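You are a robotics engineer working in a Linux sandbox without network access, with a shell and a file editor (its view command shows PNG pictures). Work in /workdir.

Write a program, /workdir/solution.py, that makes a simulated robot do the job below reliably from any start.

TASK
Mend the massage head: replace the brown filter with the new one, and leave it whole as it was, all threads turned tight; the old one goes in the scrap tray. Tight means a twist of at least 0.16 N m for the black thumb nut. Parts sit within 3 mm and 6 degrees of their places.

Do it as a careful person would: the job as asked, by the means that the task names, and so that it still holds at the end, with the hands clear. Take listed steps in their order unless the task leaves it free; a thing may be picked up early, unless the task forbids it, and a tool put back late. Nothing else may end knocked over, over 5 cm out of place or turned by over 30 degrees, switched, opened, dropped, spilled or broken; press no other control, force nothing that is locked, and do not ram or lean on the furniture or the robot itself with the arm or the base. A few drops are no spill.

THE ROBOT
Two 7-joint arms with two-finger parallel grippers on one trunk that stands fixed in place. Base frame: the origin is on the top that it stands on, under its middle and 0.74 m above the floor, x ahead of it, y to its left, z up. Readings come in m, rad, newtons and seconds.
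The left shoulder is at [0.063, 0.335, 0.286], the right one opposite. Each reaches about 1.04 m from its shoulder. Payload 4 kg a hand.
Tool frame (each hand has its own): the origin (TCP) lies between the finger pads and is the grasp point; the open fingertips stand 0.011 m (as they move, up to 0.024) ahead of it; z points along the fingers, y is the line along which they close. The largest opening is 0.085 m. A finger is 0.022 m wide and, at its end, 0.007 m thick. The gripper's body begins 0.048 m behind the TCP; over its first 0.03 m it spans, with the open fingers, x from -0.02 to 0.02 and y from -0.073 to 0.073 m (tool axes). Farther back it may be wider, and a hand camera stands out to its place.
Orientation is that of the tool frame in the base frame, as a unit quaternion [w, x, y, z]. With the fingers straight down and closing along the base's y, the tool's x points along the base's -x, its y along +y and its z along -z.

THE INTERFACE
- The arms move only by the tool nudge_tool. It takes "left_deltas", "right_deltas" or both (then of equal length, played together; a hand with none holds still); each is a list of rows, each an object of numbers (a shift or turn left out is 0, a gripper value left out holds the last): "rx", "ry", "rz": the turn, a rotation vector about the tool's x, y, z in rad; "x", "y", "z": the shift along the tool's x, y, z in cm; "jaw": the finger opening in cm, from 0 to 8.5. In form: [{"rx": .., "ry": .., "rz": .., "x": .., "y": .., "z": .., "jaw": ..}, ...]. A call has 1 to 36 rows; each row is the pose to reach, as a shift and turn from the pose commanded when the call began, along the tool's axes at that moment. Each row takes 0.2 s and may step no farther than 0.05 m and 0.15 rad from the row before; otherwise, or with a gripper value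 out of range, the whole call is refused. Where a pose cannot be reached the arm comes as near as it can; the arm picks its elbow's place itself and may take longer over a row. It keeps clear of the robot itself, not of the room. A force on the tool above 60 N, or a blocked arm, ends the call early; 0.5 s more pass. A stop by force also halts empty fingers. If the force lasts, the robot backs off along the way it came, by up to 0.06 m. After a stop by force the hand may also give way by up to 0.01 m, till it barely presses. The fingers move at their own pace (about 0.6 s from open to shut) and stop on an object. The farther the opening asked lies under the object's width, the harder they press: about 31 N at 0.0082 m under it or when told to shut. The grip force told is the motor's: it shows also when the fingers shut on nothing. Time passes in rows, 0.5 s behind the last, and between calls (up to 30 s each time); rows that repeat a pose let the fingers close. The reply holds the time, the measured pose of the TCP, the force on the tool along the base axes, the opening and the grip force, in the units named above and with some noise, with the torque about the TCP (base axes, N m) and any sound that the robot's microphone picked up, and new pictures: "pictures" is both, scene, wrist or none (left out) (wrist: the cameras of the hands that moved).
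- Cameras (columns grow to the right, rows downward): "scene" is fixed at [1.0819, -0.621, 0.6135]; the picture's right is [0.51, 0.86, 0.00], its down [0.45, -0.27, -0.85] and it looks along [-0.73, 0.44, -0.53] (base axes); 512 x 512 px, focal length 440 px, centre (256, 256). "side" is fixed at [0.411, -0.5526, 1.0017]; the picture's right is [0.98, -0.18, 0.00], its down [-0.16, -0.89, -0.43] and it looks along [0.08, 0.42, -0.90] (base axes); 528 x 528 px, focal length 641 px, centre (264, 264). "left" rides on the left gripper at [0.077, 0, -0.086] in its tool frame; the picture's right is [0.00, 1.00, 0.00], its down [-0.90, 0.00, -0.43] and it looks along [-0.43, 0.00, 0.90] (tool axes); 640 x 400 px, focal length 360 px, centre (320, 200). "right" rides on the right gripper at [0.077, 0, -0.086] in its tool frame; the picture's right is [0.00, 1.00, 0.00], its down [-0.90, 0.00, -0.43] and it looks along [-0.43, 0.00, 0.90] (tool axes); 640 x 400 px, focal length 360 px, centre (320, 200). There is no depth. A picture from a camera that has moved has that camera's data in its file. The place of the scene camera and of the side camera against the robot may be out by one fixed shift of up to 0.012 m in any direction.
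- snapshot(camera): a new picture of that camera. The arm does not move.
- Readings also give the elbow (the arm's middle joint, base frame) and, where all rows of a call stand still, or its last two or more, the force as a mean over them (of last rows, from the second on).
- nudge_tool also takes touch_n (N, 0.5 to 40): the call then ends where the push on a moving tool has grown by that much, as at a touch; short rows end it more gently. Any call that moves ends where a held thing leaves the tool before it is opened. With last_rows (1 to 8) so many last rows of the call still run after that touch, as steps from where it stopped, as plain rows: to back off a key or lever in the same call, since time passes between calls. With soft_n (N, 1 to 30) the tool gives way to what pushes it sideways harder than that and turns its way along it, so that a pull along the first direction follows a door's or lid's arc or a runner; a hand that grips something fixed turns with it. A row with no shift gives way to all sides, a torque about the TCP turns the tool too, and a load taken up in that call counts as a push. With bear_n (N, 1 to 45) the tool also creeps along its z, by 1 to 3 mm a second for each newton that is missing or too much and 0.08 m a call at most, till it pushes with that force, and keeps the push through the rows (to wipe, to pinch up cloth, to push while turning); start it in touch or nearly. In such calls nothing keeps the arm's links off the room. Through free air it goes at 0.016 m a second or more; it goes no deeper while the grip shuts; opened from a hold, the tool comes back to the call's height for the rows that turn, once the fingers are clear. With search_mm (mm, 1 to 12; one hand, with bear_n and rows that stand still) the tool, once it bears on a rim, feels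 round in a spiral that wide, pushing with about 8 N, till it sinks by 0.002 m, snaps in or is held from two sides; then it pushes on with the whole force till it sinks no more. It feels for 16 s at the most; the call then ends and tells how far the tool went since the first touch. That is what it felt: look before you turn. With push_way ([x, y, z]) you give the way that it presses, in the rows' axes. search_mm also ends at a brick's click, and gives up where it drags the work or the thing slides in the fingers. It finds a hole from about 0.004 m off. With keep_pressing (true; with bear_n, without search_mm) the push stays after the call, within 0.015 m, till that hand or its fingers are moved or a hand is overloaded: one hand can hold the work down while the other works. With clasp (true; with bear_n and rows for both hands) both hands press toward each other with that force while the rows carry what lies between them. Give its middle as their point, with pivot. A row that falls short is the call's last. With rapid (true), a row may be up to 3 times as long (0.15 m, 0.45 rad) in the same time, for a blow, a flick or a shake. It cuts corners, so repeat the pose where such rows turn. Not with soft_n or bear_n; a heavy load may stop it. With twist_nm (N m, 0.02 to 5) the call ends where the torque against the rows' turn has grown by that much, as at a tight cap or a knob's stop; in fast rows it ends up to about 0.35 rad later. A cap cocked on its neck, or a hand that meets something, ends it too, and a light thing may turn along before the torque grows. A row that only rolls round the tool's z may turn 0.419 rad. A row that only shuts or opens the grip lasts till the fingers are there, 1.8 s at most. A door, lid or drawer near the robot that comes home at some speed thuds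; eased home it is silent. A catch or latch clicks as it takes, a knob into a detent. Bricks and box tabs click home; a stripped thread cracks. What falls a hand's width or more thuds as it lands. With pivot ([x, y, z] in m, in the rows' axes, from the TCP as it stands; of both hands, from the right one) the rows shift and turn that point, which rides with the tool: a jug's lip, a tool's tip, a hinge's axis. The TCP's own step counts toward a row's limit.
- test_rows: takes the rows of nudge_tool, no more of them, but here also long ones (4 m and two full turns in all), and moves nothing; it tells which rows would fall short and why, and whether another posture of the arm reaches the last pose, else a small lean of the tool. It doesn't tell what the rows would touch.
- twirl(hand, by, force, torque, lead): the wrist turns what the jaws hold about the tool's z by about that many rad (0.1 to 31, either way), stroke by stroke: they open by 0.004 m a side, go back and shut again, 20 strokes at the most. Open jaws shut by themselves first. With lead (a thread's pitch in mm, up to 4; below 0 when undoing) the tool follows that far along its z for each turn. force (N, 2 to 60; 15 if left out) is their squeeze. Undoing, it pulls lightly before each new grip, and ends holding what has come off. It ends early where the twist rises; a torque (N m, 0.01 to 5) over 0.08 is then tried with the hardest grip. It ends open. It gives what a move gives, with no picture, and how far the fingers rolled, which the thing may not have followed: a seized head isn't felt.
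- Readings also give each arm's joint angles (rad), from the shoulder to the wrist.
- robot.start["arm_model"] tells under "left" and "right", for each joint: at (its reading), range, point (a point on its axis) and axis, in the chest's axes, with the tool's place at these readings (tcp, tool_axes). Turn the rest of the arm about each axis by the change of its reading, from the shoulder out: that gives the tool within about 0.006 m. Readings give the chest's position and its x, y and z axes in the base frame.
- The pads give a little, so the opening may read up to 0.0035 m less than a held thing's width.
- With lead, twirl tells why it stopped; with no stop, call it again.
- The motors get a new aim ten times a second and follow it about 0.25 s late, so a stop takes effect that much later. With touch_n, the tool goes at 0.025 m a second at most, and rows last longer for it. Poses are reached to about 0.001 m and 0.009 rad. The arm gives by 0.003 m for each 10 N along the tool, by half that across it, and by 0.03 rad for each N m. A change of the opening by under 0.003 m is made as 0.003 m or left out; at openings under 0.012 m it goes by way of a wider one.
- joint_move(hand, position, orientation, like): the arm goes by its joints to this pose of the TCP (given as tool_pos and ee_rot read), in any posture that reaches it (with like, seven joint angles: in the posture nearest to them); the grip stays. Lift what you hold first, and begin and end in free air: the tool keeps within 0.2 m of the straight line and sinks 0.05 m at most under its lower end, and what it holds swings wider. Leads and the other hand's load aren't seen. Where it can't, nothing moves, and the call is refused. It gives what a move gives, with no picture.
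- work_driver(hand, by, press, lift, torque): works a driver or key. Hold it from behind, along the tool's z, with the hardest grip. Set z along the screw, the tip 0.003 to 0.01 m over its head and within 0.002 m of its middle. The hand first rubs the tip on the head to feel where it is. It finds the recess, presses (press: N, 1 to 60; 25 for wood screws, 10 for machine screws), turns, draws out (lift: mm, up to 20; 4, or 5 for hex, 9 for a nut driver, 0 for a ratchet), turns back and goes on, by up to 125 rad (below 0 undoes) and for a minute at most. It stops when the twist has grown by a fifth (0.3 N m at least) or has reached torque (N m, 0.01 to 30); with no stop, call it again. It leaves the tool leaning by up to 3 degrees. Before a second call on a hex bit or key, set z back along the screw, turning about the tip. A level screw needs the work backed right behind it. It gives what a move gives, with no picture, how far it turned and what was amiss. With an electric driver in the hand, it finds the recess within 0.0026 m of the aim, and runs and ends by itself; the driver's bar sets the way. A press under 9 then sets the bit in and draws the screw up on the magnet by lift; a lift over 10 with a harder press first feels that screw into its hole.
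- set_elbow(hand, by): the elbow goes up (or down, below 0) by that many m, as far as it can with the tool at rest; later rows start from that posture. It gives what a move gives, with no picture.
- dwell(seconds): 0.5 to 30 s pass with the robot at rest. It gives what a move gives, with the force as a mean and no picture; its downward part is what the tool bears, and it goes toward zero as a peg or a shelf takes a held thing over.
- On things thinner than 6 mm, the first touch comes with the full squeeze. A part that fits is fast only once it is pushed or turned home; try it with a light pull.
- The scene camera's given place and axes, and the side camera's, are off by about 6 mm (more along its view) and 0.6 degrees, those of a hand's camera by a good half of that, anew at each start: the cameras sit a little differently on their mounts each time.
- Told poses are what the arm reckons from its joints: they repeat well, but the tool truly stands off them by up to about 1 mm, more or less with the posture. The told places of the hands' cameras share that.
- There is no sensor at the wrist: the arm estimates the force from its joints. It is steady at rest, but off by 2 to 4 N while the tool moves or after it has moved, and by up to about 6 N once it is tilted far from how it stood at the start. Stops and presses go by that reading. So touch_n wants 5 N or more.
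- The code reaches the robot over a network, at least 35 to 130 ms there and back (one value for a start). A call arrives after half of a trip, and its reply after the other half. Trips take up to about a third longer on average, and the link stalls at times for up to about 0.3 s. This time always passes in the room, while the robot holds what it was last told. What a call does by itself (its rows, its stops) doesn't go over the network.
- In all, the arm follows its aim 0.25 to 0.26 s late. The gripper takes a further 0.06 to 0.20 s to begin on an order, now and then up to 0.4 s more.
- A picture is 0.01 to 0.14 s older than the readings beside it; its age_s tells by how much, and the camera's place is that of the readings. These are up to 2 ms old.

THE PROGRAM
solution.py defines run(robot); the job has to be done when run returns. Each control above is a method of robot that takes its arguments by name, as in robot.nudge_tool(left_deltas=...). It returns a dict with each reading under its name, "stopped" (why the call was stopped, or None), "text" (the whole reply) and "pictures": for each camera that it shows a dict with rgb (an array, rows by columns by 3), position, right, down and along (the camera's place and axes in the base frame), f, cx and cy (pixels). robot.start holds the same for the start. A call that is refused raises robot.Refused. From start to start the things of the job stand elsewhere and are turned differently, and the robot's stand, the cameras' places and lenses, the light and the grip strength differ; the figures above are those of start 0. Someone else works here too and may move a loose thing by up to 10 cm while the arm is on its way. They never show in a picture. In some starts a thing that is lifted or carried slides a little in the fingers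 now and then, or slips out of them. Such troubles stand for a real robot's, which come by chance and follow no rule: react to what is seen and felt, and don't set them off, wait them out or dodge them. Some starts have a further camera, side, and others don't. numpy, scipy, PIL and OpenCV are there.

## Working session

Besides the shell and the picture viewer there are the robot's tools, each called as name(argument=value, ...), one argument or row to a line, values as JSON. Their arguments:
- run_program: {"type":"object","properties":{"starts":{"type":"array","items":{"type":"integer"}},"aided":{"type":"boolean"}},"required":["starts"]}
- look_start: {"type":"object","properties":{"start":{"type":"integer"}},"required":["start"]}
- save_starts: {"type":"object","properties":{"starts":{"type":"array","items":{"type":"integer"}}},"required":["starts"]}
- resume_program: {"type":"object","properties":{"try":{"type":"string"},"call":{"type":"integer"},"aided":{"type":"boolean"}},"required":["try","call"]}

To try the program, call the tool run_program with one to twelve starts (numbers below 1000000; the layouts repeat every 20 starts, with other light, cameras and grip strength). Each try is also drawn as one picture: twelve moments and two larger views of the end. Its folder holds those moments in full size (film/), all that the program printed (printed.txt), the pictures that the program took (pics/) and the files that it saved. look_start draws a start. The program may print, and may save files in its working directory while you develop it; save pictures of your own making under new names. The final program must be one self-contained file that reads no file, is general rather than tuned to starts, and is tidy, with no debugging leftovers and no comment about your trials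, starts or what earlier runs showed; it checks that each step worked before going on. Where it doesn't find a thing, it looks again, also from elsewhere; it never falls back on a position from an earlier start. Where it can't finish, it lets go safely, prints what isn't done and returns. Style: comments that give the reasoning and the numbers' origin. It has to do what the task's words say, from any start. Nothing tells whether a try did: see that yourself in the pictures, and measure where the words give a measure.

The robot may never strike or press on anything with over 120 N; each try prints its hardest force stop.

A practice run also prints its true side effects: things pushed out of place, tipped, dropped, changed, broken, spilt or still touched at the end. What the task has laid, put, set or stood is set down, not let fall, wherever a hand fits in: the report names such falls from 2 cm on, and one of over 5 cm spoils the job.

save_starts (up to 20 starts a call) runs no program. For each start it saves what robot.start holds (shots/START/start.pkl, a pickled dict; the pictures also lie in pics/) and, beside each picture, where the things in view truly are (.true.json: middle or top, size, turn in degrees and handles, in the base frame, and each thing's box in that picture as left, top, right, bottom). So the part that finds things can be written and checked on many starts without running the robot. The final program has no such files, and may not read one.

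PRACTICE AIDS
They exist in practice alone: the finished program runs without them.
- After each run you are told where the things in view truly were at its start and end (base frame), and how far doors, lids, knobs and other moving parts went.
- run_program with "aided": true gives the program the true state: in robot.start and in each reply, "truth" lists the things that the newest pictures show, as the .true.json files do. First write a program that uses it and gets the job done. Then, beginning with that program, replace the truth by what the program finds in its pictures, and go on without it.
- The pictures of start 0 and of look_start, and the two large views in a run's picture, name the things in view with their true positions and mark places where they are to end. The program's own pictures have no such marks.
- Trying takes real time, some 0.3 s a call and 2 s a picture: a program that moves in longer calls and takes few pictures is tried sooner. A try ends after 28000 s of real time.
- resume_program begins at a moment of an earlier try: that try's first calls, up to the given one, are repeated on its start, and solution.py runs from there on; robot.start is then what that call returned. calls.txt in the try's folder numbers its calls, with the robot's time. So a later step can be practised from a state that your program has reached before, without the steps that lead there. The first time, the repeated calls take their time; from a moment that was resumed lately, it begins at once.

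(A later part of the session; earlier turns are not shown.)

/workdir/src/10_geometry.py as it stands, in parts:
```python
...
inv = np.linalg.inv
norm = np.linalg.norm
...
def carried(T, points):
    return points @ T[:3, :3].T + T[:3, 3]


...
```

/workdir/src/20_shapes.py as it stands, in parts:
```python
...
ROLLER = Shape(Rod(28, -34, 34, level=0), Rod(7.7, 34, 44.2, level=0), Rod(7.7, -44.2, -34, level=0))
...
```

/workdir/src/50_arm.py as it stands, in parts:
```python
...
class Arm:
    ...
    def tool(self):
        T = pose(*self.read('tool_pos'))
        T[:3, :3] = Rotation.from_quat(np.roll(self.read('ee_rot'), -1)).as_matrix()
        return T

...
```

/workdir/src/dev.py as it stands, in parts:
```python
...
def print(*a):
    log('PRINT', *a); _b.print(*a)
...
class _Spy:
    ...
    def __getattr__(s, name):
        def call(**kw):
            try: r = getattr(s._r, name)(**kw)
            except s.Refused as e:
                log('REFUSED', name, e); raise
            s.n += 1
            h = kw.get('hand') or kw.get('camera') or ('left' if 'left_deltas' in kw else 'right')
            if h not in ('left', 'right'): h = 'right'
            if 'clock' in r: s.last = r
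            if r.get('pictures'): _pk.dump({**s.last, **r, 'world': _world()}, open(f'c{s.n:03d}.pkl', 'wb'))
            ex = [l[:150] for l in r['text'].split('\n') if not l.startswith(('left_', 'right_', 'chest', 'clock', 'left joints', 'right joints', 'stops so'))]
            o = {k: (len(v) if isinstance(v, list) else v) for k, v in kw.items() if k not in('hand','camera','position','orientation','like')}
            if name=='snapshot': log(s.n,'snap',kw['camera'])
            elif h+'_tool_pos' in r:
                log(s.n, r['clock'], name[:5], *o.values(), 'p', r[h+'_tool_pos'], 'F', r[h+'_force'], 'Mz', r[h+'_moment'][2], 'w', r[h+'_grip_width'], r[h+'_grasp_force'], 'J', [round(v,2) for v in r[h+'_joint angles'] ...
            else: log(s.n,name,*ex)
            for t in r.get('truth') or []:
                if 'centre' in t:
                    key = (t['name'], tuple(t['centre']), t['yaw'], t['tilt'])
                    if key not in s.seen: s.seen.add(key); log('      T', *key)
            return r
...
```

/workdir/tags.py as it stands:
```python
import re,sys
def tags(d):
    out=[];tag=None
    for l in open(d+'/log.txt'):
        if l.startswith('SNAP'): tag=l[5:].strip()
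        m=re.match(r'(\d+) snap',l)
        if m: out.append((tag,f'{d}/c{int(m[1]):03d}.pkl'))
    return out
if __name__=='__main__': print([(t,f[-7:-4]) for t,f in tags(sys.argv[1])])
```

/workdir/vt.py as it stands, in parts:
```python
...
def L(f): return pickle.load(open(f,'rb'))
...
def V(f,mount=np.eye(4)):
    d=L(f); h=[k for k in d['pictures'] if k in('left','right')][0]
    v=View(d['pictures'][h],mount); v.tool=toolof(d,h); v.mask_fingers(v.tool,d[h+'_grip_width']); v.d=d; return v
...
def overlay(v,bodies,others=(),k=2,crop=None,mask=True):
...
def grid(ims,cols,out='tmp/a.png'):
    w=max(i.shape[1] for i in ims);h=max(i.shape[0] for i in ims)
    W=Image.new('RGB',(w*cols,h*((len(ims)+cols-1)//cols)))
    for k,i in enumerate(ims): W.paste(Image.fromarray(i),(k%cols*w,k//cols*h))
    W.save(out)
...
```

```bash
cd /workdir && sed -i "s/t\['yaw'\], t\['tilt'\])/t.get('yaw'), t.get('tilt'))/" src/dev.py && ./lg runs/016_start45 110 | grep -v "nudge [0-9]* p\|joint" | sed -n '/reserve/,$p' | cut -c1-100 | head -230
```

```text
>> reserve frame
<< spot [328.8 84.5 8 93.4 0]
>> reserve roller
<< spot [217.7 -206.5 22 93.4 0]
>> reserve roller
<< spot [180.8 -56.4 22 3.4 0]
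>> reserve thumb nut
<< spot [197.7 -139.6 8 93.4 0]
>> reserve thumb nut
<< spot [353.2 -194.5 8 93.4 0]
>> unscrew thumb nut
 FIT massage head [283.7 -95.2 8 85.5 0] 0.77 moved [0.1 -0 0 -0 0] cpu 0.71
22 65.1 nudge 11 6 p [0.2778, -0.1648, 0.0944]
24 68.7 nudge 9 8 p [0.2778, -0.1651, 0.0946]
>> twist_let_go
<< twist_let_go 0.01999999999999999
>> park thumb nut
>> take thumb nut
>> carry
 FIT thumb nut [198.3 -139.3 105.9 123 0.3] 1.0 moved [-0.2 0.1 0 -0 0] cpu 0.01
 FIT thumb nut [197.2 -138.8 104.2 123 0.4] 0.98 moved [0.9 0.7 -1.7 0 0.2] cpu 0.15
<< slid False
>> lower
48 172.4 nudge 27 6 p [0.1984, -0.1392, 0.0361] stopped in row 27 (left hand): the force on the tool
<< lower True
 FIT thumb nut [198.4 -139.2 8 123.6 0] 0.89 moved [0.3 -0.1 0 -0 0] cpu 0.01
>> unscrew thumb nut
 FIT massage head [284 -94.8 8 85.6 0] 0.65 moved [0.5 -0.2 0 0.1 0] cpu 0.49
55 185.6 nudge 11 6 p [0.2893, -0.0248, 0.0948]
57 188.9 nudge 9 8 p [0.2897, -0.025, 0.0951]
>> twist_let_go
<< twist_let_go 0.010000000000000009
>> park thumb nut
>> take thumb nut
>> carry
 FIT thumb nut [352.5 -194.9 105.1 93.5 0.2] 0.82 moved [0.2 0.5 0 -0 0] cpu 0.02
 FIT thumb nut [352.3 -194.8 104.3 93.5 1.7] 0.89 moved [0.4 0.6 -0.8 0 1.6] cpu 0.16
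<< slid False
>> lower
82 286.3 nudge 10 6 p [0.3541, -0.1949, 0.0361] stopped in row 10 (left hand): the force on the tool
<< lower True
 FIT thumb nut [354.2 -194.8 8 93.5 0] 0.9 moved [0 -0.5 -0 0 0] cpu 0.02
>> park frame
>> take frame
 FIT massage head [283.6 -94.8 8 85.7 0] 0.74 moved [-0.1 0.3 0 0.1 0] cpu 0.6
89 297.1 nudge 12 6 p [0.2425, -0.0919, 0.0901]
>> carry
 FIT frame [327.1 84.9 106.2 93.5 0.2] 0.94 moved [0.1 0.2 0 -0 0] cpu 0.03
 FIT frame [327.2 85 105.7 93.5 0.2] 0.97 moved [0.2 0.1 -0.5 0 0.1] cpu 1.35
<< slid False
>> lower
96 311.6 nudge 27 6 p [0.2867, 0.0828, 0.0376] stopped in row 27 (left hand): the force on the tool 
<< lower True
 FIT frame [328.2 85.2 8 93.5 0] 0.81 moved [-0 0.2 0 0 0] cpu 0.14
>> park roller
>> take roller
 FIT massage head [283.6 -94.9 8 85.6 0] 0.72 moved [-0.1 -0 0 -0.1 0] cpu 0.42
103 324.0 nudge 17 6 p [0.2824, -0.1194, 0.0696]
>> carry
 FIT roller [218.2 -207.6 119.8 93.2 0.1] 0.67 moved [-0.2 -0.1 0 0.1 0] cpu 0.01
 FIT roller [217.3 -207.6 118.7 93.3 0.6] 0.73 moved [-0.1 0.8 -1.1 0.2 0.5] cpu 0.34
<< slid False
>> lower
111 334.6 nudge 10 6 p [0.219, -0.2078, 0.0369] stopped in row 10 (left hand): the force on the tool
<< lower True
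 FIT roller [218.8 -208.3 22 93.3 0] 0.7 moved [-0.4 -0.1 0 0.1 0] cpu 0.07
>> park roller
>> take roller
 FIT massage head [283.7 -94.8 8 85.6 0] 0.81 moved [0.1 -0.1 0 0 0] cpu 0.42
118 345.2 nudge 17 6 p [0.2849, -0.0703, 0.0701]
>> carry
 FIT roller [180.5 -55.1 118.8 3.4 0.3] 0.7 moved [-0.1 -0.1 0 0 0] cpu 0.01
 FIT roller [180.4 -54.4 116.8 3.3 2.4] 0.81 moved [-0.1 0.7 -2 -0.1 2.3] cpu 0.34
<< slid True
>> lower
125 359.5 nudge 26 6 p [0.18, -0.0552, 0.0387] stopped in row 26 (left hand): the force on the tool 
<< lower True
 FIT roller [180 -57.7 22 3.4 0] 0.8 moved [0 -1.9 0 0 0] cpu 0.04
>> scrap brown filter
>> take brown filter
 FIT massage head [283.7 -94.7 8 85.6 0] 0.87 moved [0.1 0 0 -0 0] cpu 0.33
132 372.5 nudge 22 6 p [0.2837, -0.0941, 0.0508]
>> carry
 FIT brown filter [212.9 82.3 99.9 93.6 0.3] 0.78 moved [-0.2 0.4 0 0.1 0] cpu 0.02
 FIT brown filter [212.4 82.4 97.3 93.5 2.8] 0.87 moved [0 0.9 -2.6 -0.1 2.6] cpu 0.4
<< slid False
 FIT scrap tray [212.5 83.7 8 93.4 0] 0.87 moved [1.8 1.2 0 0.1 0] cpu 0.11
>> lower
140 385.2 nudge 10 6 p [0.2135, 0.0839, 0.0469] stopped in row 10 (left hand): the force on the tool
<< lower True
 FIT scrap tray [212.6 83.7 8 93.4 0] 0.81 moved [0 -0.1 0 0 0] cpu 0.16
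 FIT brown filter [213.5 83.6 12 93.4 0.3] 0.96 moved [-0.2 -0.9 0 -0.2 0] cpu 0.03
>> seat new filter
>> take new filter
>> detect new filter
 FIT new filter [306.1 -278.1 8.8 16.5 0] 0.86 moved [-1.2 -1 0.8 1.5 0] cpu 0.06
<< detect True [306.1 -278.1 8 16.5 0]
>> examine new filter
 FIT new filter [305.4 -278.2 8 16.6 0] 0.88 moved [-0.7 0.1 0 0.1 0] cpu 0.06
 FIT new filter [305.8 -278.2 8 16.5 0] 0.95 moved [-0.3 -0.1 0 0 0] cpu 0.06
<< examine True [305.7 -278.2 8 16.5 0]
 FIT new filter [305.7 -278.2 8 16.5 0] 0.88 moved [0 0 0 -0 0] cpu 0.04
154 405.0 nudge 8 6 p [0.3041, -0.2778, 0.0426]
>> carry
 FIT new filter [281.8 -95 100.2 85.2 0.2] 0.86 moved [-0.4 0.7 -0 -0.3 0] cpu 0.02
 FIT new filter [281.5 -95 100.1 85.2 1.3] 0.85 moved [-0.4 1 -0.1 -0.3 1.4] cpu 0.5
<< slid False
 FIT massage head [283.6 -95 8 85.6 0] 0.87 moved [-0.3 0.1 0 -0 0] cpu 0.36
>> lower
161 417.8 nudge 18 6 p [0.2816, -0.094, 0.0658]
162 418.8 nudge 2 6 p [0.2838, -0.0951, 0.0598]
163 420.3 nudge 5 6 p [0.2836, -0.0951, 0.0503] stopped in row 5 (left hand): the force on the tool 
<< lower True
 FIT massage head [283.6 -94.9 8 85.6 0] 0.85 moved [0.1 0.1 0 0 0] cpu 0.3
 FIT new filter [284 -95.3 16 85.8 0] 0.93 moved [-0.3 -0.4 0 0.2 0] cpu 0.03
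>> seat roller
>> take roller
 FIT roller [219 -208.3 22 93.3 0] 0.67 moved [0 -0.1 0 0 0] cpu 0.04
171 430.1 nudge 8 6 p [0.2191, -0.2077, 0.0372]
>> carry
 FIT roller [281.5 -118.1 120.3 85.7 0] 0.5 moved [-0.1 0.4 0 0.1 0] cpu 0.03
 FIT roller [280.1 -118 117.2 85.9 2.8] 0.69 moved [-0.2 1.8 -3.1 0.2 2.8] cpu 0.39
<< slid True
>> park roller
>> take roller
>> carry
 FIT roller [212.8 -206.6 116.1 93 0.2] 0.71 moved [-0.2 0.2 -0 -0.3 0] cpu 0.03
 FIT roller [213.6 -206.3 117.7 93.4 2] 0.74 moved [0 -0.6 1.7 0.1 2.2] cpu 0.4
<< slid False
>> lower
181 442.5 nudge 10 6 p [0.218, -0.2055, 0.0392] stopped in row 10 (left hand): the force on the tool
<< lower True
 FIT roller [219.1 -205.4 22 93.7 0] 0.68 moved [0.3 -2.5 0 0.2 0] cpu 0.06
>> take roller
 FIT roller [219.1 -205.4 22 93.8 0] 0.71 moved [0.1 0 0 0.1 0] cpu 0.05
189 451.1 nudge 8 6 p [0.2193, -0.2051, 0.0369]
>> carry
 FIT roller [281.9 -118.8 119.8 85.8 0.3] 0.61 moved [-0.1 0.3 0 0 0] cpu 0.03
 FIT roller [280.6 -118.8 117.2 85.6 2.8] 0.72 moved [-0.3 1.6 -2.6 -0.1 3] cpu 0.51
<< slid True
>> park roller
>> take roller
>> carry
 FIT roller [212.6 -206.8 117.1 93.1 0.3] 0.76 moved [0.2 -0.2 0 -0.2 0] cpu 0.02
 FIT roller [212.8 -206.8 117.3 93.1 0.3] 0.75 moved [0.2 -0.3 0.2 -0.2 0] cpu 0.53
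<< slid False
>> lower
199 464.1 nudge 10 6 p [0.2189, -0.2068, 0.0385] stopped in row 10 (left hand): the force on the too
<< lower True
 FIT roller [219.9 -206.8 22 93.3 0] 0.67 moved [0.1 -2 0 0.2 0] cpu 0.05
>> take roller
 FIT roller [220.2 -206.8 22 93.4 0] 0.73 moved [-0 -0.2 0 0 0] cpu 0.06
207 473.6 nudge 8 6 p [0.2197, -0.2065, 0.0369]
>> carry
 FIT roller [281.2 -119.3 120.7 85.7 0.1] 0.63 moved [-0.3 0.6 0 -0.3 0] cpu 0.02
 FIT roller [280.2 -119.3 118.2 85.7 2.8] 0.69 moved [-0.3 1.6 -2.5 -0.3 2.9] cpu 0.36
<< slid False
 FIT massage head [283.7 -95 8 85.6 0] 0.88 moved [-0.1 -0.1 0 -0 0] cpu 0.36
>> lower
214 484.7 nudge 12 6 p [0.2822, -0.1187, 0.0883]
215 485.7 nudge 2 6 p [0.2821, -0.1187, 0.0822]
216 487.5 nudge 6 6 p [0.2817, -0.1194, 0.0692] stopped in row 6 (left hand): the force on the tool 
<< lower True
 FIT massage head [283.5 -95.1 8 85.6 0] 0.86 moved [-0.1 0.1 0 0 0] cpu 0.45
 FIT roller [282.3 -119.7 54.5 85.8 0] 0.63 moved [-0.7 -0.6 -0 0.2 0] cpu 0.03
>> seat roller
>> take roller
 FIT roller [179.9 -57.2 22 3.4 0] 0.73 moved [-0 0.6 0 -0 0] cpu 0.04
223 500.9 nudge 25 6 p [0.1805, -0.0564, 0.0375]
>> carry
 FIT roller [285.6 -70.9 119.3 85.5 0.1] 0.58 moved [-0.1 0.5 0 0.2 0] cpu 0.02
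 FIT roller [284.3 -70.9 116.9 85.2 2.8] 0.68 moved [-0.3 1.8 -2.4 -0.1 2.8] cpu 0.37
<< slid True
>> park roller
>> take roller
>> carry
 FIT roller [181.1 -51.4 116.5 3.4 0.1] 0.83 moved [0.2 -0.2 0 0.2 0] cpu 0.02
 FIT roller [181.2 -51.5 116.7 3.5 0.1] 0.84 moved [0.2 -0.3 0.2 0.2 0.2] cpu 0.39
<< slid False
>> lower
232 519.0 nudge 26 6 p [0.1814, -0.0559, 0.0391] stopped in row 26 (left hand): the force on the too
<< lower True
 FIT roller [181.3 -57.7 22 3.5 0] 0.77 moved [-0.1 -2.2 0 -0 0] cpu 0.05
>> take roller
 FIT roller [181.5 -57.6 22 3.5 0] 0.73 moved [0.2 0.1 0 0 0] cpu 0.05
239 530.1 nudge 25 6 p [0.1817, -0.058, 0.037]
>> carry
 FIT roller [285.5 -72.2 119.8 85.2 0.3] 0.65 moved [-0.4 0.1 0 -0.2 0] cpu 0.02
 FIT roller [283.8 -72.1 116.8 85.4 3] 0.69 moved [-0.3 1.8 -3 -0 3.2] cpu 0.39
<< slid False
 FIT massage head [283.7 -94.9 8 85.7 0] 0.8 moved [0.2 -0.1 0 0.1 0] cpu 0.38
>> lower
246 542.6 nudge 12 6 p [0.2859, -0.071, 0.0879]
247 543.8 nudge 2 6 p [0.2851, -0.07, 0.0817]
248 545.5 nudge 6 6 p [0.2857, -0.0717, 0.0696] stopped in row 6 (left hand): the force on the tool 
<< lower True
 FIT massage head [283.4 -95 8 85.6 0] 0.8 moved [-0 0.3 0 -0 0] cpu 0.37
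 FIT roller [285.6 -71.9 54.5 85.7 0] 0.74 moved [-0.8 -0.1 0 0 0] cpu 0.03
>> seat frame
>> take frame
 FIT frame [328.2 85.1 8 93.5 0] 0.8 moved [-0.1 -0 0 0 0] cpu 0.13
256 556.7 nudge 8 6 p [0.2876, 0.0832, 0.0371]
>> carry
 FIT frame [283.4 -94.2 105.5 85.9 0] 0.93 moved [0.9 -0.2 -0 0.4 0] cpu 0.05
 FIT frame [283.4 -94.2 105.4 85.9 0.2] 0.92 moved [0.8 -0.2 -0.1 0.3 0.2] cpu 1.47
<< slid False
 FIT massage head [283.5 -95 8 85.8 0] 0.62 moved [-0 -0.1 0 0.1 0] cpu 0.37
>> lower
263 567.1 nudge 5 6 p [0.2431, -0.0912, 0.1165]
264 568.1 nudge 2 6 p [0.2417, -0.0919, 0.1101]
265 570.3 nudge 8 6 p [0.2429, -0.0922, 0.0892] stopped in row 8 (left hand): the force on the tool 
<< lower True
 FIT massage head [283.7 -95.2 8 85.8 0] 0.59 moved [-0.2 -0.1 0 -0 0] cpu 0.39
 FIT frame [283.8 -95.7 60 85.4 0] 0.79 moved [-0.7 -0.3 0 -0.4 0] cpu 0.13
>> seat thumb nut
>> take thumb nut
 FIT thumb nut [198.2 -139.2 8 123.6 0] 0.9 moved [0.1 0.2 0 -0 0] cpu 0.01
272 583.3 nudge 25 6 p [0.1978, -0.1391, 0.0372]
>> carry
 FIT thumb nut [277.5 -165.2 104.9 146 0.2] 1.0 moved [0.9 0.6 -0 -0 0] cpu 0.01
 FIT thumb nut [277.1 -165.2 104.4 146 0.1] 0.99 moved [1.2 0.8 -0.5 0 0.1] cpu 0.15
<< slid False
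 FIT massage head [283.1 -95.2 8 85.5 0] 0.67 moved [-0.1 0.5 0 -0.2 0] cpu 0.67
>> lower
279 592.4 nudge 5 6 p [0.2788, -0.1648, 0.1161]
280 593.4 nudge 2 6 p [0.2788, -0.1649, 0.1104]
281 595.0 nudge 5 6 p [0.2782, -0.1654, 0.1003] stopped in row 5 (left hand): the force on the tool 
<< lower True
 FIT massage head [282.9 -95.7 8 85.3 0] 0.69 moved [-0.5 0.2 0 -0.2 0] cpu 0.65
 FIT thumb nut [277.7 -165.3 71 145.5 0] 0.9 moved [-0.2 0.3 0 -0 0] cpu 0.01
```

View /workdir/runs/016_start45/film.png

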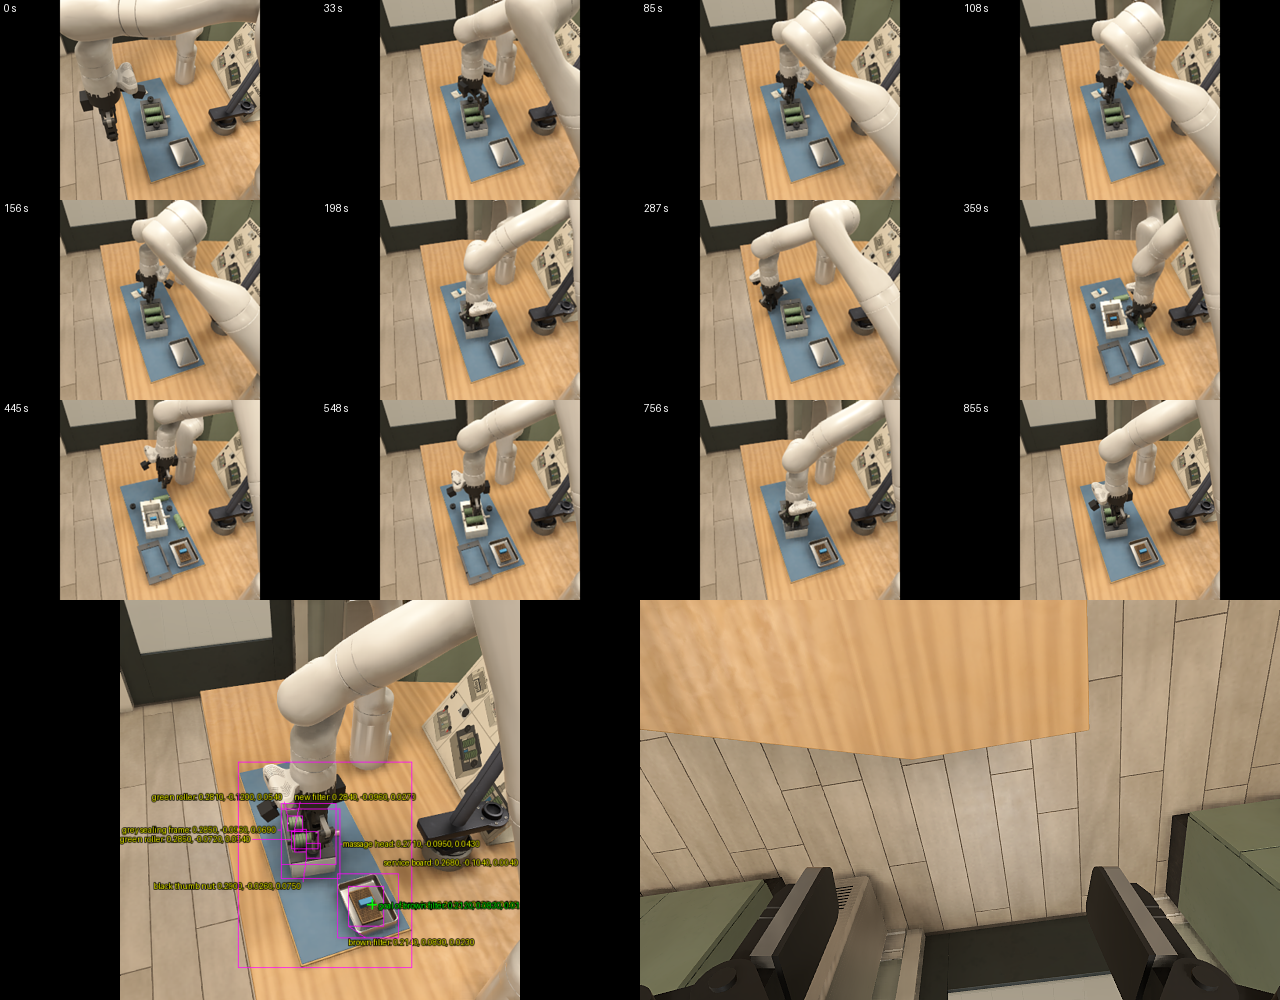

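```bash
cd /workdir && grep -v "^      T \|snap" runs/016_start45/log.txt | sed -n '/>> tighten/,$p' | sed -E 's/ J \[[^]]*,([^],]*)\]/ j7\1/; s/ +/ /g' | grep -v ">> twist\|>> take\|>> carry\|>> lower" | cut -c1-190 | head -42; tail -2 runs/016_start45/log.txt; ./lg runs/016_start40 | grep -B12 -A8 PRINT
```

```text
>> tighten thumb nut
285 601.5 nudge 13 p [0.2779, -0.1652, 0.1347] F [1.1, 0.0, 1.3] Mz 0.08 w 0.0385 0.0 j7 -2.22
 FIT massage head [283.2 -95.6 8. 85.4 0. ] 0.7 moved [ 0.1 -0.3 0. 0. 0. ] cpu 0.5
287 603.4 nudge 3 p [0.2781, -0.1657, 0.1349] F [-0.3, -0.3, 1.2] Mz 0.1 w 0.0385 0.1 j7 -2.22
288 605.8 nudge 9 6 p [0.2786, -0.1649, 0.1] F [0.8, 1.2, 2.2] Mz 0.27 w 0.0385 0.1 j7 -2.19
289 607.0 nudge 1 p [0.2781, -0.1645, 0.0997] F [-1.8, 2.2, 1.9] Mz 0.14 w 0.0259 35.6 j7 -2.19
290 609.0 nudge 4 p [0.2784, -0.1653, 0.1006] F [0.5, 0.4, 1.5] Mz 0.15 w 0.0259 21.0 j7 -2.19
291 614.2 nudge 22 p [0.2784, -0.1654, 0.0997] F [-0.8, 1.1, 0.9] Mz 0.13 w 0.0259 19.8 j7 2.17
292 620.7 nudge 24 p [0.2786, -0.1654, 0.0999] F [-1.1, 0.6, 0.6] Mz 0.21 w 0.0269 20.9 j7 -2.19
293 626.0 nudge 22 p [0.2782, -0.1654, 0.099] F [-0.6, 1.9, -0.2] Mz -0.09 w 0.0262 20.4 j7 2.17
294 632.8 nudge 24 p [0.2784, -0.1652, 0.0984] F [-0.1, 0.2, -0.1] Mz 0.29 w 0.0269 20.3 j7 -2.19
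295 638.1 nudge 22 p [0.2783, -0.1651, 0.0976] F [-0.8, 0.0, 2.0] Mz -0.02 w 0.0269 20.4 j7 2.16
296 644.7 nudge 24 p [0.2785, -0.1646, 0.0979] F [0.4, 1.1, 1.0] Mz 0.09 w 0.0259 16.8 j7 -2.2
297 649.9 nudge 22 p [0.2789, -0.1645, 0.0972] F [-0.8, 3.7, 1.2] Mz 0.25 w 0.0259 20.9 j7 2.17
298 656.6 nudge 24 p [0.279, -0.1654, 0.0974] F [2.4, -0.5, 0.4] Mz 0.06 w 0.0269 20.6 j7 -2.19
299 661.9 nudge 22 p [0.2786, -0.1654, 0.0967] F [-0.6, 1.7, 1.2] Mz 0.13 w 0.0262 19.4 j7 2.16
300 668.4 nudge 24 p [0.2786, -0.1649, 0.0962] F [-0.3, 0.2, 1.3] Mz 0.17 w 0.0269 21.4 j7 -2.18
301 674.5 nudge 22 p [0.2787, -0.1648, 0.0947] F [-0.7, 0.0, 0.7] Mz 0.08 w 0.0269 20.7 j7 2.17
302 680.5 nudge 21 p [0.2781, -0.1654, 0.0953] F [-0.4, 1.3, 1.4] Mz 0.19 w 0.0269 35.8 j7 -1.37
303 688.2 nudge 36 8 0.24 p [0.2796, -0.1648, 0.0939] F [0.8, 1.0, 6.6] Mz 0.29 w 0.0269 35.8 j7 1.42
304 690.4 nudge 1 p [0.2794, -0.1648, 0.0929] F [-0.7, 0.9, 0.7] Mz 0.32 w 0.0385 0.1 j7 1.42
<< twist_let_go 0.030000000000000027
305 695.1 nudge 17 p [0.2765, -0.166, 0.0918] F [0.7, 0.4, 1.0] Mz 0.19 w 0.0262 35.7 j7 -1.38
306 703.0 nudge 36 8 0.24 p [0.2792, -0.165, 0.0909] F [-1.3, 0.7, 2.3] Mz 0.07 w 0.0269 35.7 j7 1.32 stopped in row 36 (left hand): the torque grew by the amount asked; the commanded pose i
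307 704.3 nudge 4 8 p [0.2792, -0.1651, 0.0905] F [-1.4, 2.1, 5.8] Mz 0.39 w 0.0269 35.3 j7 1.39
308 705.7 nudge 1 p [0.2793, -0.165, 0.0904] F [-0.2, 0.9, 0.5] Mz 0.11 w 0.0385 0.0 j7 1.39
<< twist_let_go 0.28
309 706.5 nudge 1 p [0.2793, -0.1651, 0.0905] F [-0.1, 0.8, 0.7] Mz 0.1 w 0.0385 0.0 j7 1.39
310 707.8 nudge 3 p [0.2797, -0.1646, 0.1344] F [0.1, 0.6, -0.4] Mz -0.14 w 0.0385 0.1 j7 1.42
 FIT massage head [283.7 -95.8 8. 85.6 0. ] 0.63 moved [-0.2 -0.5 0. 0.2 0. ] cpu 0.61
 FIT thumb nut [ 278. -165.6 65. 85.6 0. ] 0.82 moved [ 0.1 0.3 0. -0. 0. ] cpu 0.01
>> seat thumb nut
312 712.4 nudge 16 p [0.3543, -0.1958, 0.1341] F [-1.6, 1.0, 0.5] Mz 0.19 w 0.0385 0.1 j7 -0.07
 FIT thumb nut [ 353.9 -194.9 8. 93.5 0. ] 0.92 moved [-0.1 0.3 -0. 0. 0. ] cpu 0.02
314 713.7 nudge 3 p [0.3544, -0.1958, 0.1344] F [-1.6, 1.1, 0.5] Mz 0.19 w 0.0385 0.1 j7 -0.06
315 714.7 nudge 2 p [0.3541, -0.1962, 0.0674] F [-1.2, 0.3, 0.9] Mz 0.02 w 0.0385 0.2 j7 -0.07
316 716.9 nudge 8 6 p [0.3543, -0.1952, 0.0361] F [-0.8, 1.4, 3.0] Mz 0.24 w 0.0385 0.0 j7 -0.07
317 718.0 nudge 1 p [0.3543, -0.195, 0.0371] F [-0.7, 1.0, 2.0] Mz 0.21 w 0.0269 36.2 j7 -0.07
318 719.4 nudge 4 p [0.3539, -0.1953, 0.0568] F [-0.6, 2.1, 0.4] Mz 0.07 w 0.0269 36.1 j7 -0.07
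319 720.6 nudge 3 p [0.3537, -0.1949, 0.1346] F [1.1, 0.4, 0.8] Mz 0.04 w 0.0269 36.0 j7 -0.05
320 722.6 nudge 7 p [0.2915, -0.0257, 0.1356] F [0.1, -0.2, 1.6] Mz 0.15 w 0.0269 35.9 j7 0.1
 FIT thumb nut [291.2 -25.7 106.5 84.9 0.4] 0.84 moved [-0.3 0.2 0. -0. 0. ] cpu 0.01
PRINT Done: the new filter is in, both nuts are tight and the old filter is in the tray.
cpu 38.621365303000005 wall 1707.6583375930786
<< slid False
 FIT massage head [393.7 -235.6 8 8.6 0] 0.82 moved [-0.1 0 0 0 0] cpu 0.36
>> lower
199 461.5 nudge 3 p [0.3696, -0.239, 0.135]
200 464.5 nudge 12 6 p [0.3698, -0.2386, 0.0885]
201 465.5 nudge 2 6 p [0.3701, -0.2384, 0.0827]
202 467.1 nudge 6 6 p [0.3706, -0.2383, 0.0699] stopped in row 5 (right hand): the force on the tool changed by as much as was ask
<< lower True
203 468.3 nudge 1 p [0.3706, -0.2383, 0.0698]
204 469.7 nudge 4 p [0.3702, -0.2386, 0.1353]
 FIT massage head [393.6 -235.3 8 8.7 0] 0.85 moved [-0.1 0.3 0 0 0] cpu 0.38
 FIT roller [369.8 -238.2 54.5 9.5 0] 0.53 moved [-0 1.1 -0 0.9 0] cpu 0.03
PRINT Trying again: the roller is not where it was expected.
>> seat roller
>> take roller
206 472.4 nudge 5 p [0.3553, -0.1935, 0.2139]
>> detect roller
 FIT roller [278.7 -175.8 24.6 -2.2 0] 0.72 moved [1.2 3.4 2.6 -2.2 0] cpu 0.05
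 FIT roller [376.2 -249.4 23.2 9.6 0] 0.6 moved [1.4 2.3 1.2 4.6 0] cpu 0.05
 FIT roller [393.2 -310 23.5 17.1 0] 0.05 moved [9.7 -11.7 1.5 12.1 0] cpu 0.05
 FIT roller [279.3 -144.2 19.4 178 0] 0.45 moved [2.2 12.7 -2.6 3 0] cpu 0.04
```

```bash
cd /workdir && cat > tmp/t.py <<'EOF'
from vt import *
ims=[]
for r in ('016_start45','016_start40'):
  for f in sorted(glob.glob(f'runs/{r}/c*.pkl'))[1:]:
    d=L(f); w=d['world']
    if w['held']:
        n,T,_,_=w['parts'][w['held']]
        v=V(f,w['mount']); T=v.tool@inv(w['grip'])
        c=[t for t in d['truth'] if n in t['name'] and 'centre' in t]
        t=min(c,key=lambda t:norm(T[:3,3]-t['centre'])) if c else None
        mid={'thumb nut':.010,'frame':.009,'roller':0}.get(n,.011)
        if t: print(f[5:],n,(carried(inv(v.tool),np.array(t['centre']))-carried(inv(v.tool)@T,np.array([0,0,mid]))).round(4)*1000,t['tilt'])
        if n=='roller' and len(ims)<6: ims.append(overlay(v,[(ROLLER,T)],crop=(T,100),mask=False))
grid(ims,3)
EOF
./py tmp/t.py
```

```text
016_start45/c046.pkl thumb nut [-0.4  0.1 -0.1] 0
016_start45/c079.pkl thumb nut [-0.1 -0.   0.1] 0
016_start45/c094.pkl frame [-0.3  0.3  0.2] 0
016_start45/c108.pkl roller [-0.1 -0.4 -0.2] 11
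016_start45/c123.pkl roller [-0.  -0.4 -0.2] 9
016_start45/c137.pkl brown filter [-0.2  0.5 -0.1] 0
016_start45/c159.pkl new filter [-0.5  0.4 -0.8] 0
016_start45/c176.pkl roller [-0.9  0.1  0.3] 9
016_start45/c178.pkl roller [ 1.2 -0.4 -2.9] 9
016_start45/c194.pkl roller [-0.1  0.4 -0.2] 9
016_start45/c196.pkl roller [ 1.7  0.1 -2.8] 9
016_start45/c212.pkl roller [-0.8 -0.  -0.3] 9
016_start45/c228.pkl roller [-1.1  0.3  0.3] 9
016_start45/c230.pkl roller [ 0.9 -0.1 -2.5] 9
016_start45/c244.pkl roller [-0.6  0.2  0.8] 9
016_start45/c261.pkl frame [ 0.   0.1 -0.5] 0
016_start45/c277.pkl thumb nut [-0.5 -0.2 -0.1] 0
016_start45/c321.pkl thumb nut [ 0.4  0.6 -0.5] 0
016_start40/c046.pkl thumb nut [-1.   0.2  0.5] 1
016_start40/c079.pkl thumb nut [0.1 0.4 1.1] 0
016_start40/c093.pkl frame [0.7 0.6 0.4] 0
016_start40/c107.pkl roller [-0.2  0.6  0.7] 10
016_start40/c122.pkl roller [-0.6  0.3 -0.1] 10
016_start40/c137.pkl brown filter [-0.7 -0.3 -0.3] 0
016_start40/c159.pkl new filter [ 0.1  0.4 -0.5] 10
016_start40/c161.pkl new filter [-0.1  0.6 -0.3] 10
016_start40/c163.pkl new filter [-0.   0.9  0.1] 10
016_start40/c165.pkl new filter [-0.6  0.   0.6] 0
016_start40/c181.pkl new filter [-1.   0.2  0.4] 0
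016_start40/c198.pkl roller [-0.4  0.1  0.7] 9
```

View /workdir/tmp/a.png

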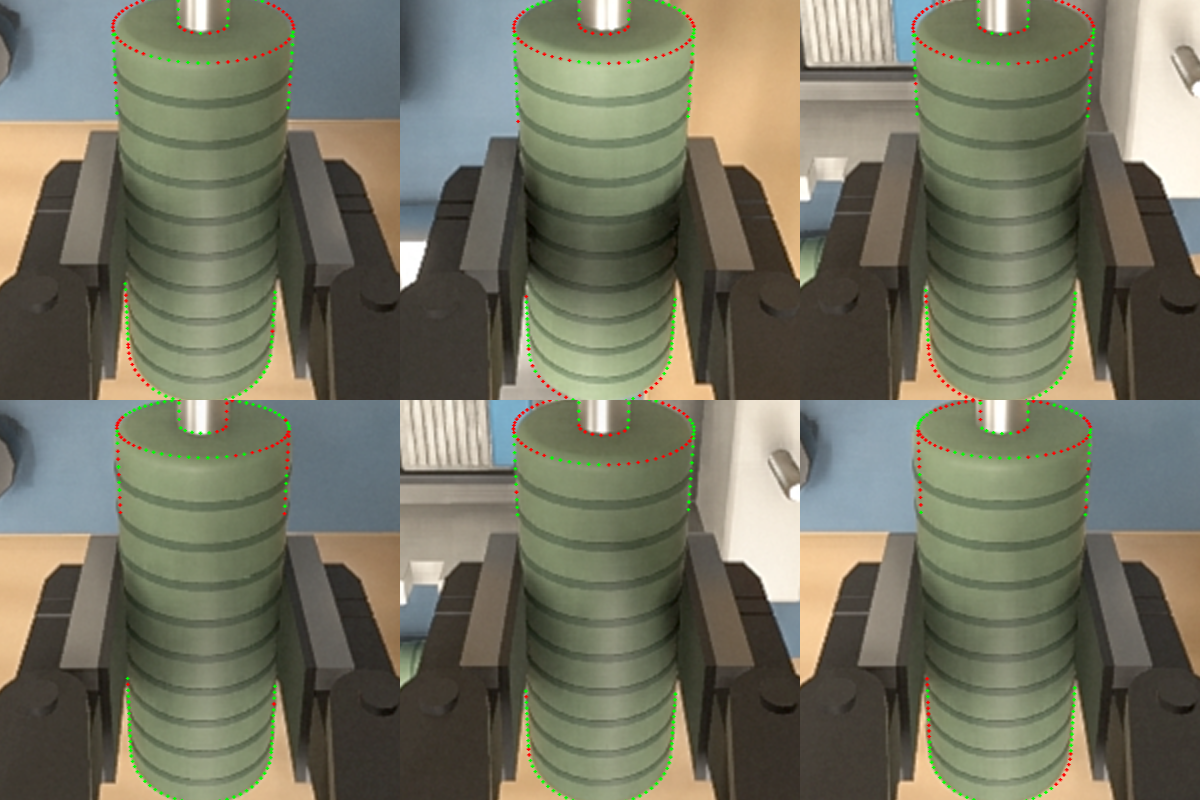

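```bash
cd /workdir && for r in 016_start45 016_start40; do grep -v "^      T \|snap\|^>>\|FIT" runs/$r/log.txt | sed -E 's/ J \[[^]]*,([^],]*)\]/ j7\1/; s/ +/ /g' | grep -B1 -A3 "nudge [0-9]* 8 " | cut -c1-125 | grep -v "^30[2-9]"; done; grep "T black" runs/016_start45/log.txt | tail -12; grep "T massage" runs/016_start4?/log.txt | cut -c10-
```

```text
23 66.3 nudge 1 p [0.2778, -0.1649, 0.0946] F [0.8, 0.3, 1.7] Mz 0.1 w 0.0269 35.6 j7 2.17
24 68.7 nudge 9 8 p [0.2778, -0.1651, 0.0946] F [-1.2, 3.3, 8.4] Mz 0.22 w 0.0269 36.0 j7 1.66
25 70.3 nudge 1 p [0.2777, -0.165, 0.0946] F [-0.3, 1.5, 0.8] Mz 0.24 w 0.0374 0.0 j7 1.66
<< twist_let_go 0.01999999999999999
26 72.7 nudge 6 p [0.2789, -0.1654, 0.0931] F [0.7, 1.1, 0.2] Mz 0.1 w 0.0269 20.6 j7 2.17
--
56 186.5 nudge 1 p [0.2893, -0.0249, 0.0951] F [-0.1, 1.6, 1.0] Mz 0.13 w 0.0262 35.7 j7 2.16
57 188.9 nudge 9 8 p [0.2897, -0.025, 0.0951] F [-1.7, 2.9, 7.3] Mz 0.21 w 0.0259 36.3 j7 1.68
58 190.3 nudge 1 p [0.2896, -0.0249, 0.095] F [-1.0, 1.7, 0.5] Mz 0.22 w 0.0381 0.1 j7 1.68
<< twist_let_go 0.010000000000000009
59 192.8 nudge 6 p [0.289, -0.0251, 0.0939] F [-1.2, 0.0, 0.4] Mz 0.14 w 0.0255 17.4 j7 2.13
--
<< twist_let_go 0.030000000000000027
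<< twist_let_go 0.28
--
346 815.1 nudge 21 p [0.2898, -0.0261, 0.0949] F [-1.4, 0.6, -0.2] Mz 0.1 w 0.0262 36.0 j7 -1.42
347 825.8 nudge 36 8 0.24 p [0.2908, -0.0256, 0.0938] F [0.4, 0.7, 7.6] Mz 0.06 w 0.0259 36.1 j7 1.23
348 827.2 nudge 1 p [0.2908, -0.0256, 0.0938] F [0.0, 0.0, 1.6] Mz 0.06 w 0.0374 0.0 j7 1.23
<< twist_let_go 0.0
349 832.0 nudge 17 p [0.2894, -0.0262, 0.0938] F [1.7, -2.2, 2.1] Mz 0.18 w 0.0269 35.7 j7 -1.45
350 839.8 nudge 36 8 0.24 p [0.2904, -0.0255, 0.0929] F [-0.7, 0.5, 1.1] Mz 0.18 w 0.0269 35.8 j7 1.01 stopped in row 35 (lef
351 841.1 nudge 4 8 p [0.2902, -0.0256, 0.0926] F [-1.6, 0.6, 6.9] Mz 0.35 w 0.0269 35.6 j7 1.08
352 842.5 nudge 1 p [0.2902, -0.0256, 0.0926] F [-0.1, -0.8, 0.6] Mz 0.19 w 0.0385 0.0 j7 1.08
<< twist_let_go 0.15999999999999998
353 847.2 nudge 17 p [0.2901, -0.0254, 0.0938] F [-0.3, -0.4, 0.0] Mz 0.17 w 0.0269 35.7 j7 -1.47
354 849.7 nudge 36 8 0.24 p [0.2899, -0.0258, 0.0925] F [0.9, 1.6, 1.3] Mz -0.07 w 0.0255 35.3 j7 -1.09 stopped in row 7 (lef
355 851.0 nudge 4 8 p [0.29, -0.0258, 0.0923] F [-1.2, 1.8, 8.0] Mz 0.64 w 0.0255 36.0 j7 -1.03
356 852.8 nudge 1 p [0.29, -0.0258, 0.0923] F [-0.2, 0.8, 1.4] Mz 0.24 w 0.0385 0.1 j7 -1.03
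<< twist_let_go 0.4
357 853.6 nudge 1 p [0.29, -0.0258, 0.0924] F [-0.2, 0.8, 1.2] Mz 0.22 w 0.0385 0.1 j7 -1.03
23 65.4 nudge 1 p [0.3254, -0.2452, 0.0945] F [-2.7, 1.3, 0.7] Mz 0.1 w 0.0261 39.6 j7 -2.38
24 67.8 nudge 9 8 p [0.3254, -0.2453, 0.0946] F [-2.8, 1.7, 9.4] Mz 0.01 w 0.0261 39.3 j7 -1.89
25 69.2 nudge 1 p [0.3254, -0.2453, 0.0945] F [-1.3, 1.8, 0.5] Mz -0.04 w 0.0381 0.1 j7 -1.89
<< twist_let_go 0.05
26 71.8 nudge 6 p [0.3251, -0.2458, 0.0939] F [-0.6, 0.3, -0.8] Mz 0.05 w 0.0261 19.3 j7 -2.37
--
56 182.9 nudge 1 p [0.4636, -0.225, 0.0949] F [-1.3, 0.6, 0.6] Mz -0.05 w 0.0255 39.7 j7 -2.39
57 185.3 nudge 9 8 p [0.4635, -0.2246, 0.0949] F [-3.8, -0.5, 7.3] Mz -0.05 w 0.0264 39.7 j7 -1.91
58 186.7 nudge 1 p [0.4635, -0.2247, 0.0949] F [-1.3, 0.1, 0.1] Mz -0.02 w 0.0381 0.0 j7 -1.91
<< twist_let_go 0.030000000000000002
59 189.3 nudge 6 p [0.4635, -0.2253, 0.0938] F [-1.1, 2.1, 0.1] Mz -0.13 w 0.0264 17.2 j7 -2.37
      T black thumb nut (0.29, -0.025, 0.081) -151.0 0
      T black thumb nut (0.29, -0.026, 0.08) -92.0 0
      T black thumb nut (0.29, -0.026, 0.079) -28.0 0
      T black thumb nut (0.29, -0.026, 0.078) 32.0 0
      T black thumb nut (0.29, -0.026, 0.078) 91.0 0
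      T black thumb nut (0.29, -0.026, 0.077) 152.0 0
      T black thumb nut (0.29, -0.026, 0.076) -147.0 0
      T black thumb nut (0.29, -0.026, 0.075) 23.0 0
      T black thumb nut (0.29, -0.026, 0.075) -157.0 0
      T black thumb nut (0.29, -0.026, 0.075) -159.0 0
      T black thumb nut (0.29, -0.026, 0.075) -167.0 0
      T black thumb nut (0.29, -0.026, 0.075) -171.0 0
start40/log.txt:      T massage head (0.393, -0.223, 0.043) 8.0 0
start40/log.txt:   FIT massage head [ 390.4 -238.    10.9    8.7    0. ] 0.73 moved [-15.    2.2   2.9  -1.3   0. ] cpu 0.92
start40/log.txt:   FIT massage head [ 513.7 -411.4   -1.7    0.8    0. ] 0.16 moved [16.3 -0.  -1.7  0.8  0. ] cpu 0.82
start40/log.txt:   FIT massage head [ 434.3 -441.2   -1.1   82.2    0. ] 0.1 moved [ 5.7 15.8 -1.1  7.2  0. ] cpu 0.8
start40/log.txt:   FIT massage head [ 560.6 -408.1    2.1   36.6    0. ] 0.04 moved [-3.8 -1.3  2.1  1.6  0. ] cpu 0.8
start40/log.txt:   FIT massage head [ 411.8 -235.9    5.7    9.1    0. ] 0.26 moved [-20.3  -3.2  -2.3   4.1   0. ] cpu 0.65
start40/log.txt:   FIT massage head [ 661.1 -417.1    2.8    0.5    0. ] 0.17 moved [ 9.6 -5.7  2.8  0.5  0. ] cpu 0.87
start40/log.txt:   FIT massage head [ 594.  -433.3    3.5   65.3    0. ] 0.07 moved [16.6 14.9  3.5 -4.7  0. ] cpu 0.8
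start40/log.txt:   FIT massage head [ 727.6 -415.7    4.     0.6    0. ] 0.16 moved [-9.2 -4.3  4.   0.6  0. ] cpu 0.72
start40/log.txt:   FIT massage head [ 362.8 -417.4    2.7   -9.8    0. ] 0.08 moved [ 3.2 -9.3  2.7 -9.8  0. ] cpu 0.77
start40/log.txt:   FIT massage head [ 391.6 -237.9    9.8    8.7    0. ] 0.76 moved [ 6.8 12.2  1.8  3.7  0. ] cpu 0.99
start40/log.txt:   FIT massage head [ 392.7 -231.5   10.2    8.7    0. ] 0.77 moved [ 2.1  6.1  2.2 -0.   0. ] cpu 0.73
start40/log.txt:   FIT massage head [ 391.  -236.9   11.1    8.6    0. ] 0.69 moved [-0.4  1.1  3.1 -0.1  0. ] cpu 0.83
start40/log.txt:   FIT massage head [ 391.6 -236.5   10.3    8.8    0. ] 0.74 moved [0.2 1.3 2.3 0.1 0. ] cpu 0.9
start40/log.txt:   FIT massage head [ 396.2 -238.8   10.3    8.7    0. ] 0.74 moved [ 4.4 -1.6  2.3 -0.   0. ] cpu 0.87
start40/log.txt:   FIT massage head [ 394.6 -235.2    8.     8.3    0. ] 0.79 moved [ 0.  -0.1  0.   0.1  0. ] cpu 0.48
start40/log.txt:      T massage head (0.392, -0.223, 0.043) 8.0 0
start40/log.txt:   FIT massage head [ 393.4 -235.2    8.     8.     0. ] 0.68 moved [-1.2  0.1  0.  -0.3  0. ] cpu 0.6
start40/log.txt:      T massage head (0.393, -0.224, 0.043) 8.0 0
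start40/log.txt:      T massage head (0.392, -0.224, 0.043) 8.0 0
start40/log.txt:      T massage head (0.392, -0.223, 0.043) 9.0 0
start40/log.txt:      T massage head (0.392, -0.224, 0.043) 9.0 0
start40/log.txt:   FIT massage head [ 393.5 -235.4    8.     8.6    0. ] 0.62 moved [ 0.  -0.2  0.   0.6  0. ] cpu 0.59
start40/log.txt:   FIT massage head [ 393.6 -235.5    8.     8.7    0. ] 0.71 moved [ 0.2 -0.2  0.   0.1  0. ] cpu 0.37
start40/log.txt:   FIT massage head [ 393.7 -235.5    8.     8.6    0. ] 0.77 moved [ 0.1  0.   0.  -0.1  0. ] cpu 0.48
start40/log.txt:   FIT massage head [ 393.6 -235.5    8.     8.6    0. ] 0.83 moved [-0.2  0.   0.   0.   0. ] cpu 0.45
start40/log.txt:   FIT massage head [ 394.  -235.5    8.     8.6    0. ] 0.85 moved [ 0.5 -0.1  0.  -0.   0. ] cpu 0.32
start40/log.txt:   FIT massage head [ 393.8 -235.6    8.     8.6    0. ] 0.83 moved [-0.3 -0.1  0.   0.   0. ] cpu 0.33
start40/log.txt:   FIT massage head [ 393.7 -235.6    8.     8.6    0. ] 0.82 moved [-0.1  0.   0.   0.   0. ] cpu 0.36
start40/log.txt:   FIT massage head [ 393.6 -235.3    8.     8.7    0. ] 0.85 moved [-0.1  0.3  0.   0.   0. ] cpu 0.38
start45/log.txt:      T massage head (0.271, -0.094, 0.043) 85.0 0
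start45/log.txt:   FIT massage head [281.5 -96.9   4.9  85.4   0. ] 0.85 moved [ 7.1  0.9 -3.1  0.4  0. ] cpu 1.09
start45/log.txt:   FIT massage head [283.1 -92.8   5.2  85.5   0. ] 0.81 moved [ 4.2 -1.2 -2.8  0.1  0. ] cpu 0.89
start45/log.txt:   FIT massage head [281.5 -96.    5.2  85.5   0. ] 0.74 moved [ 0.8  0.  -2.8  0.1  0. ] cpu 0.88
start45/log.txt:   FIT massage head [281.1 -96.1   4.9  85.3   0. ] 0.79 moved [ 0.7  0.5 -3.1 -0.1  0. ] cpu 0.85
start45/log.txt:   FIT massage head [284.3 -97.6   5.1  85.5   0. ] 0.84 moved [-0.5 -2.8 -2.9  0.1  0. ] cpu 0.8
start45/log.txt:   FIT massage head [283.7 -95.2   8.   85.5   0. ] 0.77 moved [ 0.1 -0.   0.  -0.   0. ] cpu 0.71
start45/log.txt:      T massage head (0.271, -0.094, 0.043) 86.0 0
start45/log.txt:   FIT massage head [284.  -94.8   8.   85.6   0. ] 0.65 moved [ 0.5 -0.2  0.   0.1  0. ] cpu 0.49
start45/log.txt:   FIT massage head [283.6 -94.8   8.   85.7   0. ] 0.74 moved [-0.1  0.3  0.   0.1  0. ] cpu 0.6
start45/log.txt:   FIT massage head [283.6 -94.9   8.   85.6   0. ] 0.72 moved [-0.1 -0.   0.  -0.1  0. ] cpu 0.42
start45/log.txt:   FIT massage head [283.7 -94.8   8.   85.6   0. ] 0.81 moved [ 0.1 -0.1  0.   0.   0. ] cpu 0.42
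start45/log.txt:   FIT massage head [283.7 -94.7   8.   85.6   0. ] 0.87 moved [ 0.1  0.   0.  -0.   0. ] cpu 0.33
start45/log.txt:   FIT massage head [283.6 -95.    8.   85.6   0. ] 0.87 moved [-0.3  0.1  0.  -0.   0. ] cpu 0.36
start45/log.txt:   FIT massage head [283.6 -94.9   8.   85.6   0. ] 0.85 moved [0.1 0.1 0.  0.  0. ] cpu 0.3
start45/log.txt:   FIT massage head [283.7 -95.    8.   85.6   0. ] 0.88 moved [-0.1 -0.1  0.  -0.   0. ] cpu 0.36
start45/log.txt:   FIT massage head [283.5 -95.1   8.   85.6   0. ] 0.86 moved [-0.1  0.1  0.   0.   0. ] cpu 0.45
start45/log.txt:   FIT massage head [283.7 -94.9   8.   85.7   0. ] 0.8 moved [ 0.2 -0.1  0.   0.1  0. ] cpu 0.38
start45/log.txt:   FIT massage head [283.4 -95.    8.   85.6   0. ] 0.8 moved [-0.   0.3  0.  -0.   0. ] cpu 0.37
start45/log.txt:   FIT massage head [283.5 -95.    8.   85.8   0. ] 0.62 moved [-0.  -0.1  0.   0.1  0. ] cpu 0.37
start45/log.txt:   FIT massage head [283.7 -95.2   8.   85.8   0. ] 0.59 moved [-0.2 -0.1  0.  -0.   0. ] cpu 0.39
start45/log.txt:   FIT massage head [283.1 -95.2   8.   85.5   0. ] 0.67 moved [-0.1  0.5  0.  -0.2  0. ] cpu 0.67
start45/log.txt:      T massage head (0.27, -0.095, 0.043) 85.0 0
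start45/log.txt:   FIT massage head [282.9 -95.7   8.   85.3   0. ] 0.69 moved [-0.5  0.2  0.  -0.2  0. ] cpu 0.65
start45/log.txt:   FIT massage head [283.2 -95.6   8.   85.4   0. ] 0.7 moved [ 0.1 -0.3  0.   0.   0. ] cpu 0.5
start45/log.txt:      T massage head (0.271, -0.095, 0.043) 85.0 0
start45/log.txt:      T massage head (0.271, -0.095, 0.043) 86.0 0
start45/log.txt:   FIT massage head [283.7 -95.8   8.   85.6   0. ] 0.63 moved [-0.2 -0.5  0.   0.2  0. ] cpu 0.61
start45/log.txt:   FIT massage head [283.9 -95.7   8.   85.8   0. ] 0.56 moved [ 0.2 -0.1  0.   0.2  0. ] cpu 0.55
start45/log.txt:   FIT massage head [283.6 -95.    8.   85.9   0. ] 0.59 moved [0.7 0.3 0.  0.1 0. ] cpu 0.72
start45/log.txt:   FIT massage head [284.5 -95.3   8.   85.9   0. ] 0.69 moved [-0.3 -0.9  0.   0.1  0. ] cpu 0.64
start45/log.txt:   FIT massage head [284.4 -95.7   8.   85.5   0. ] 0.63 moved [-0.4  0.1  0.  -0.5  0. ] cpu 0.86
```

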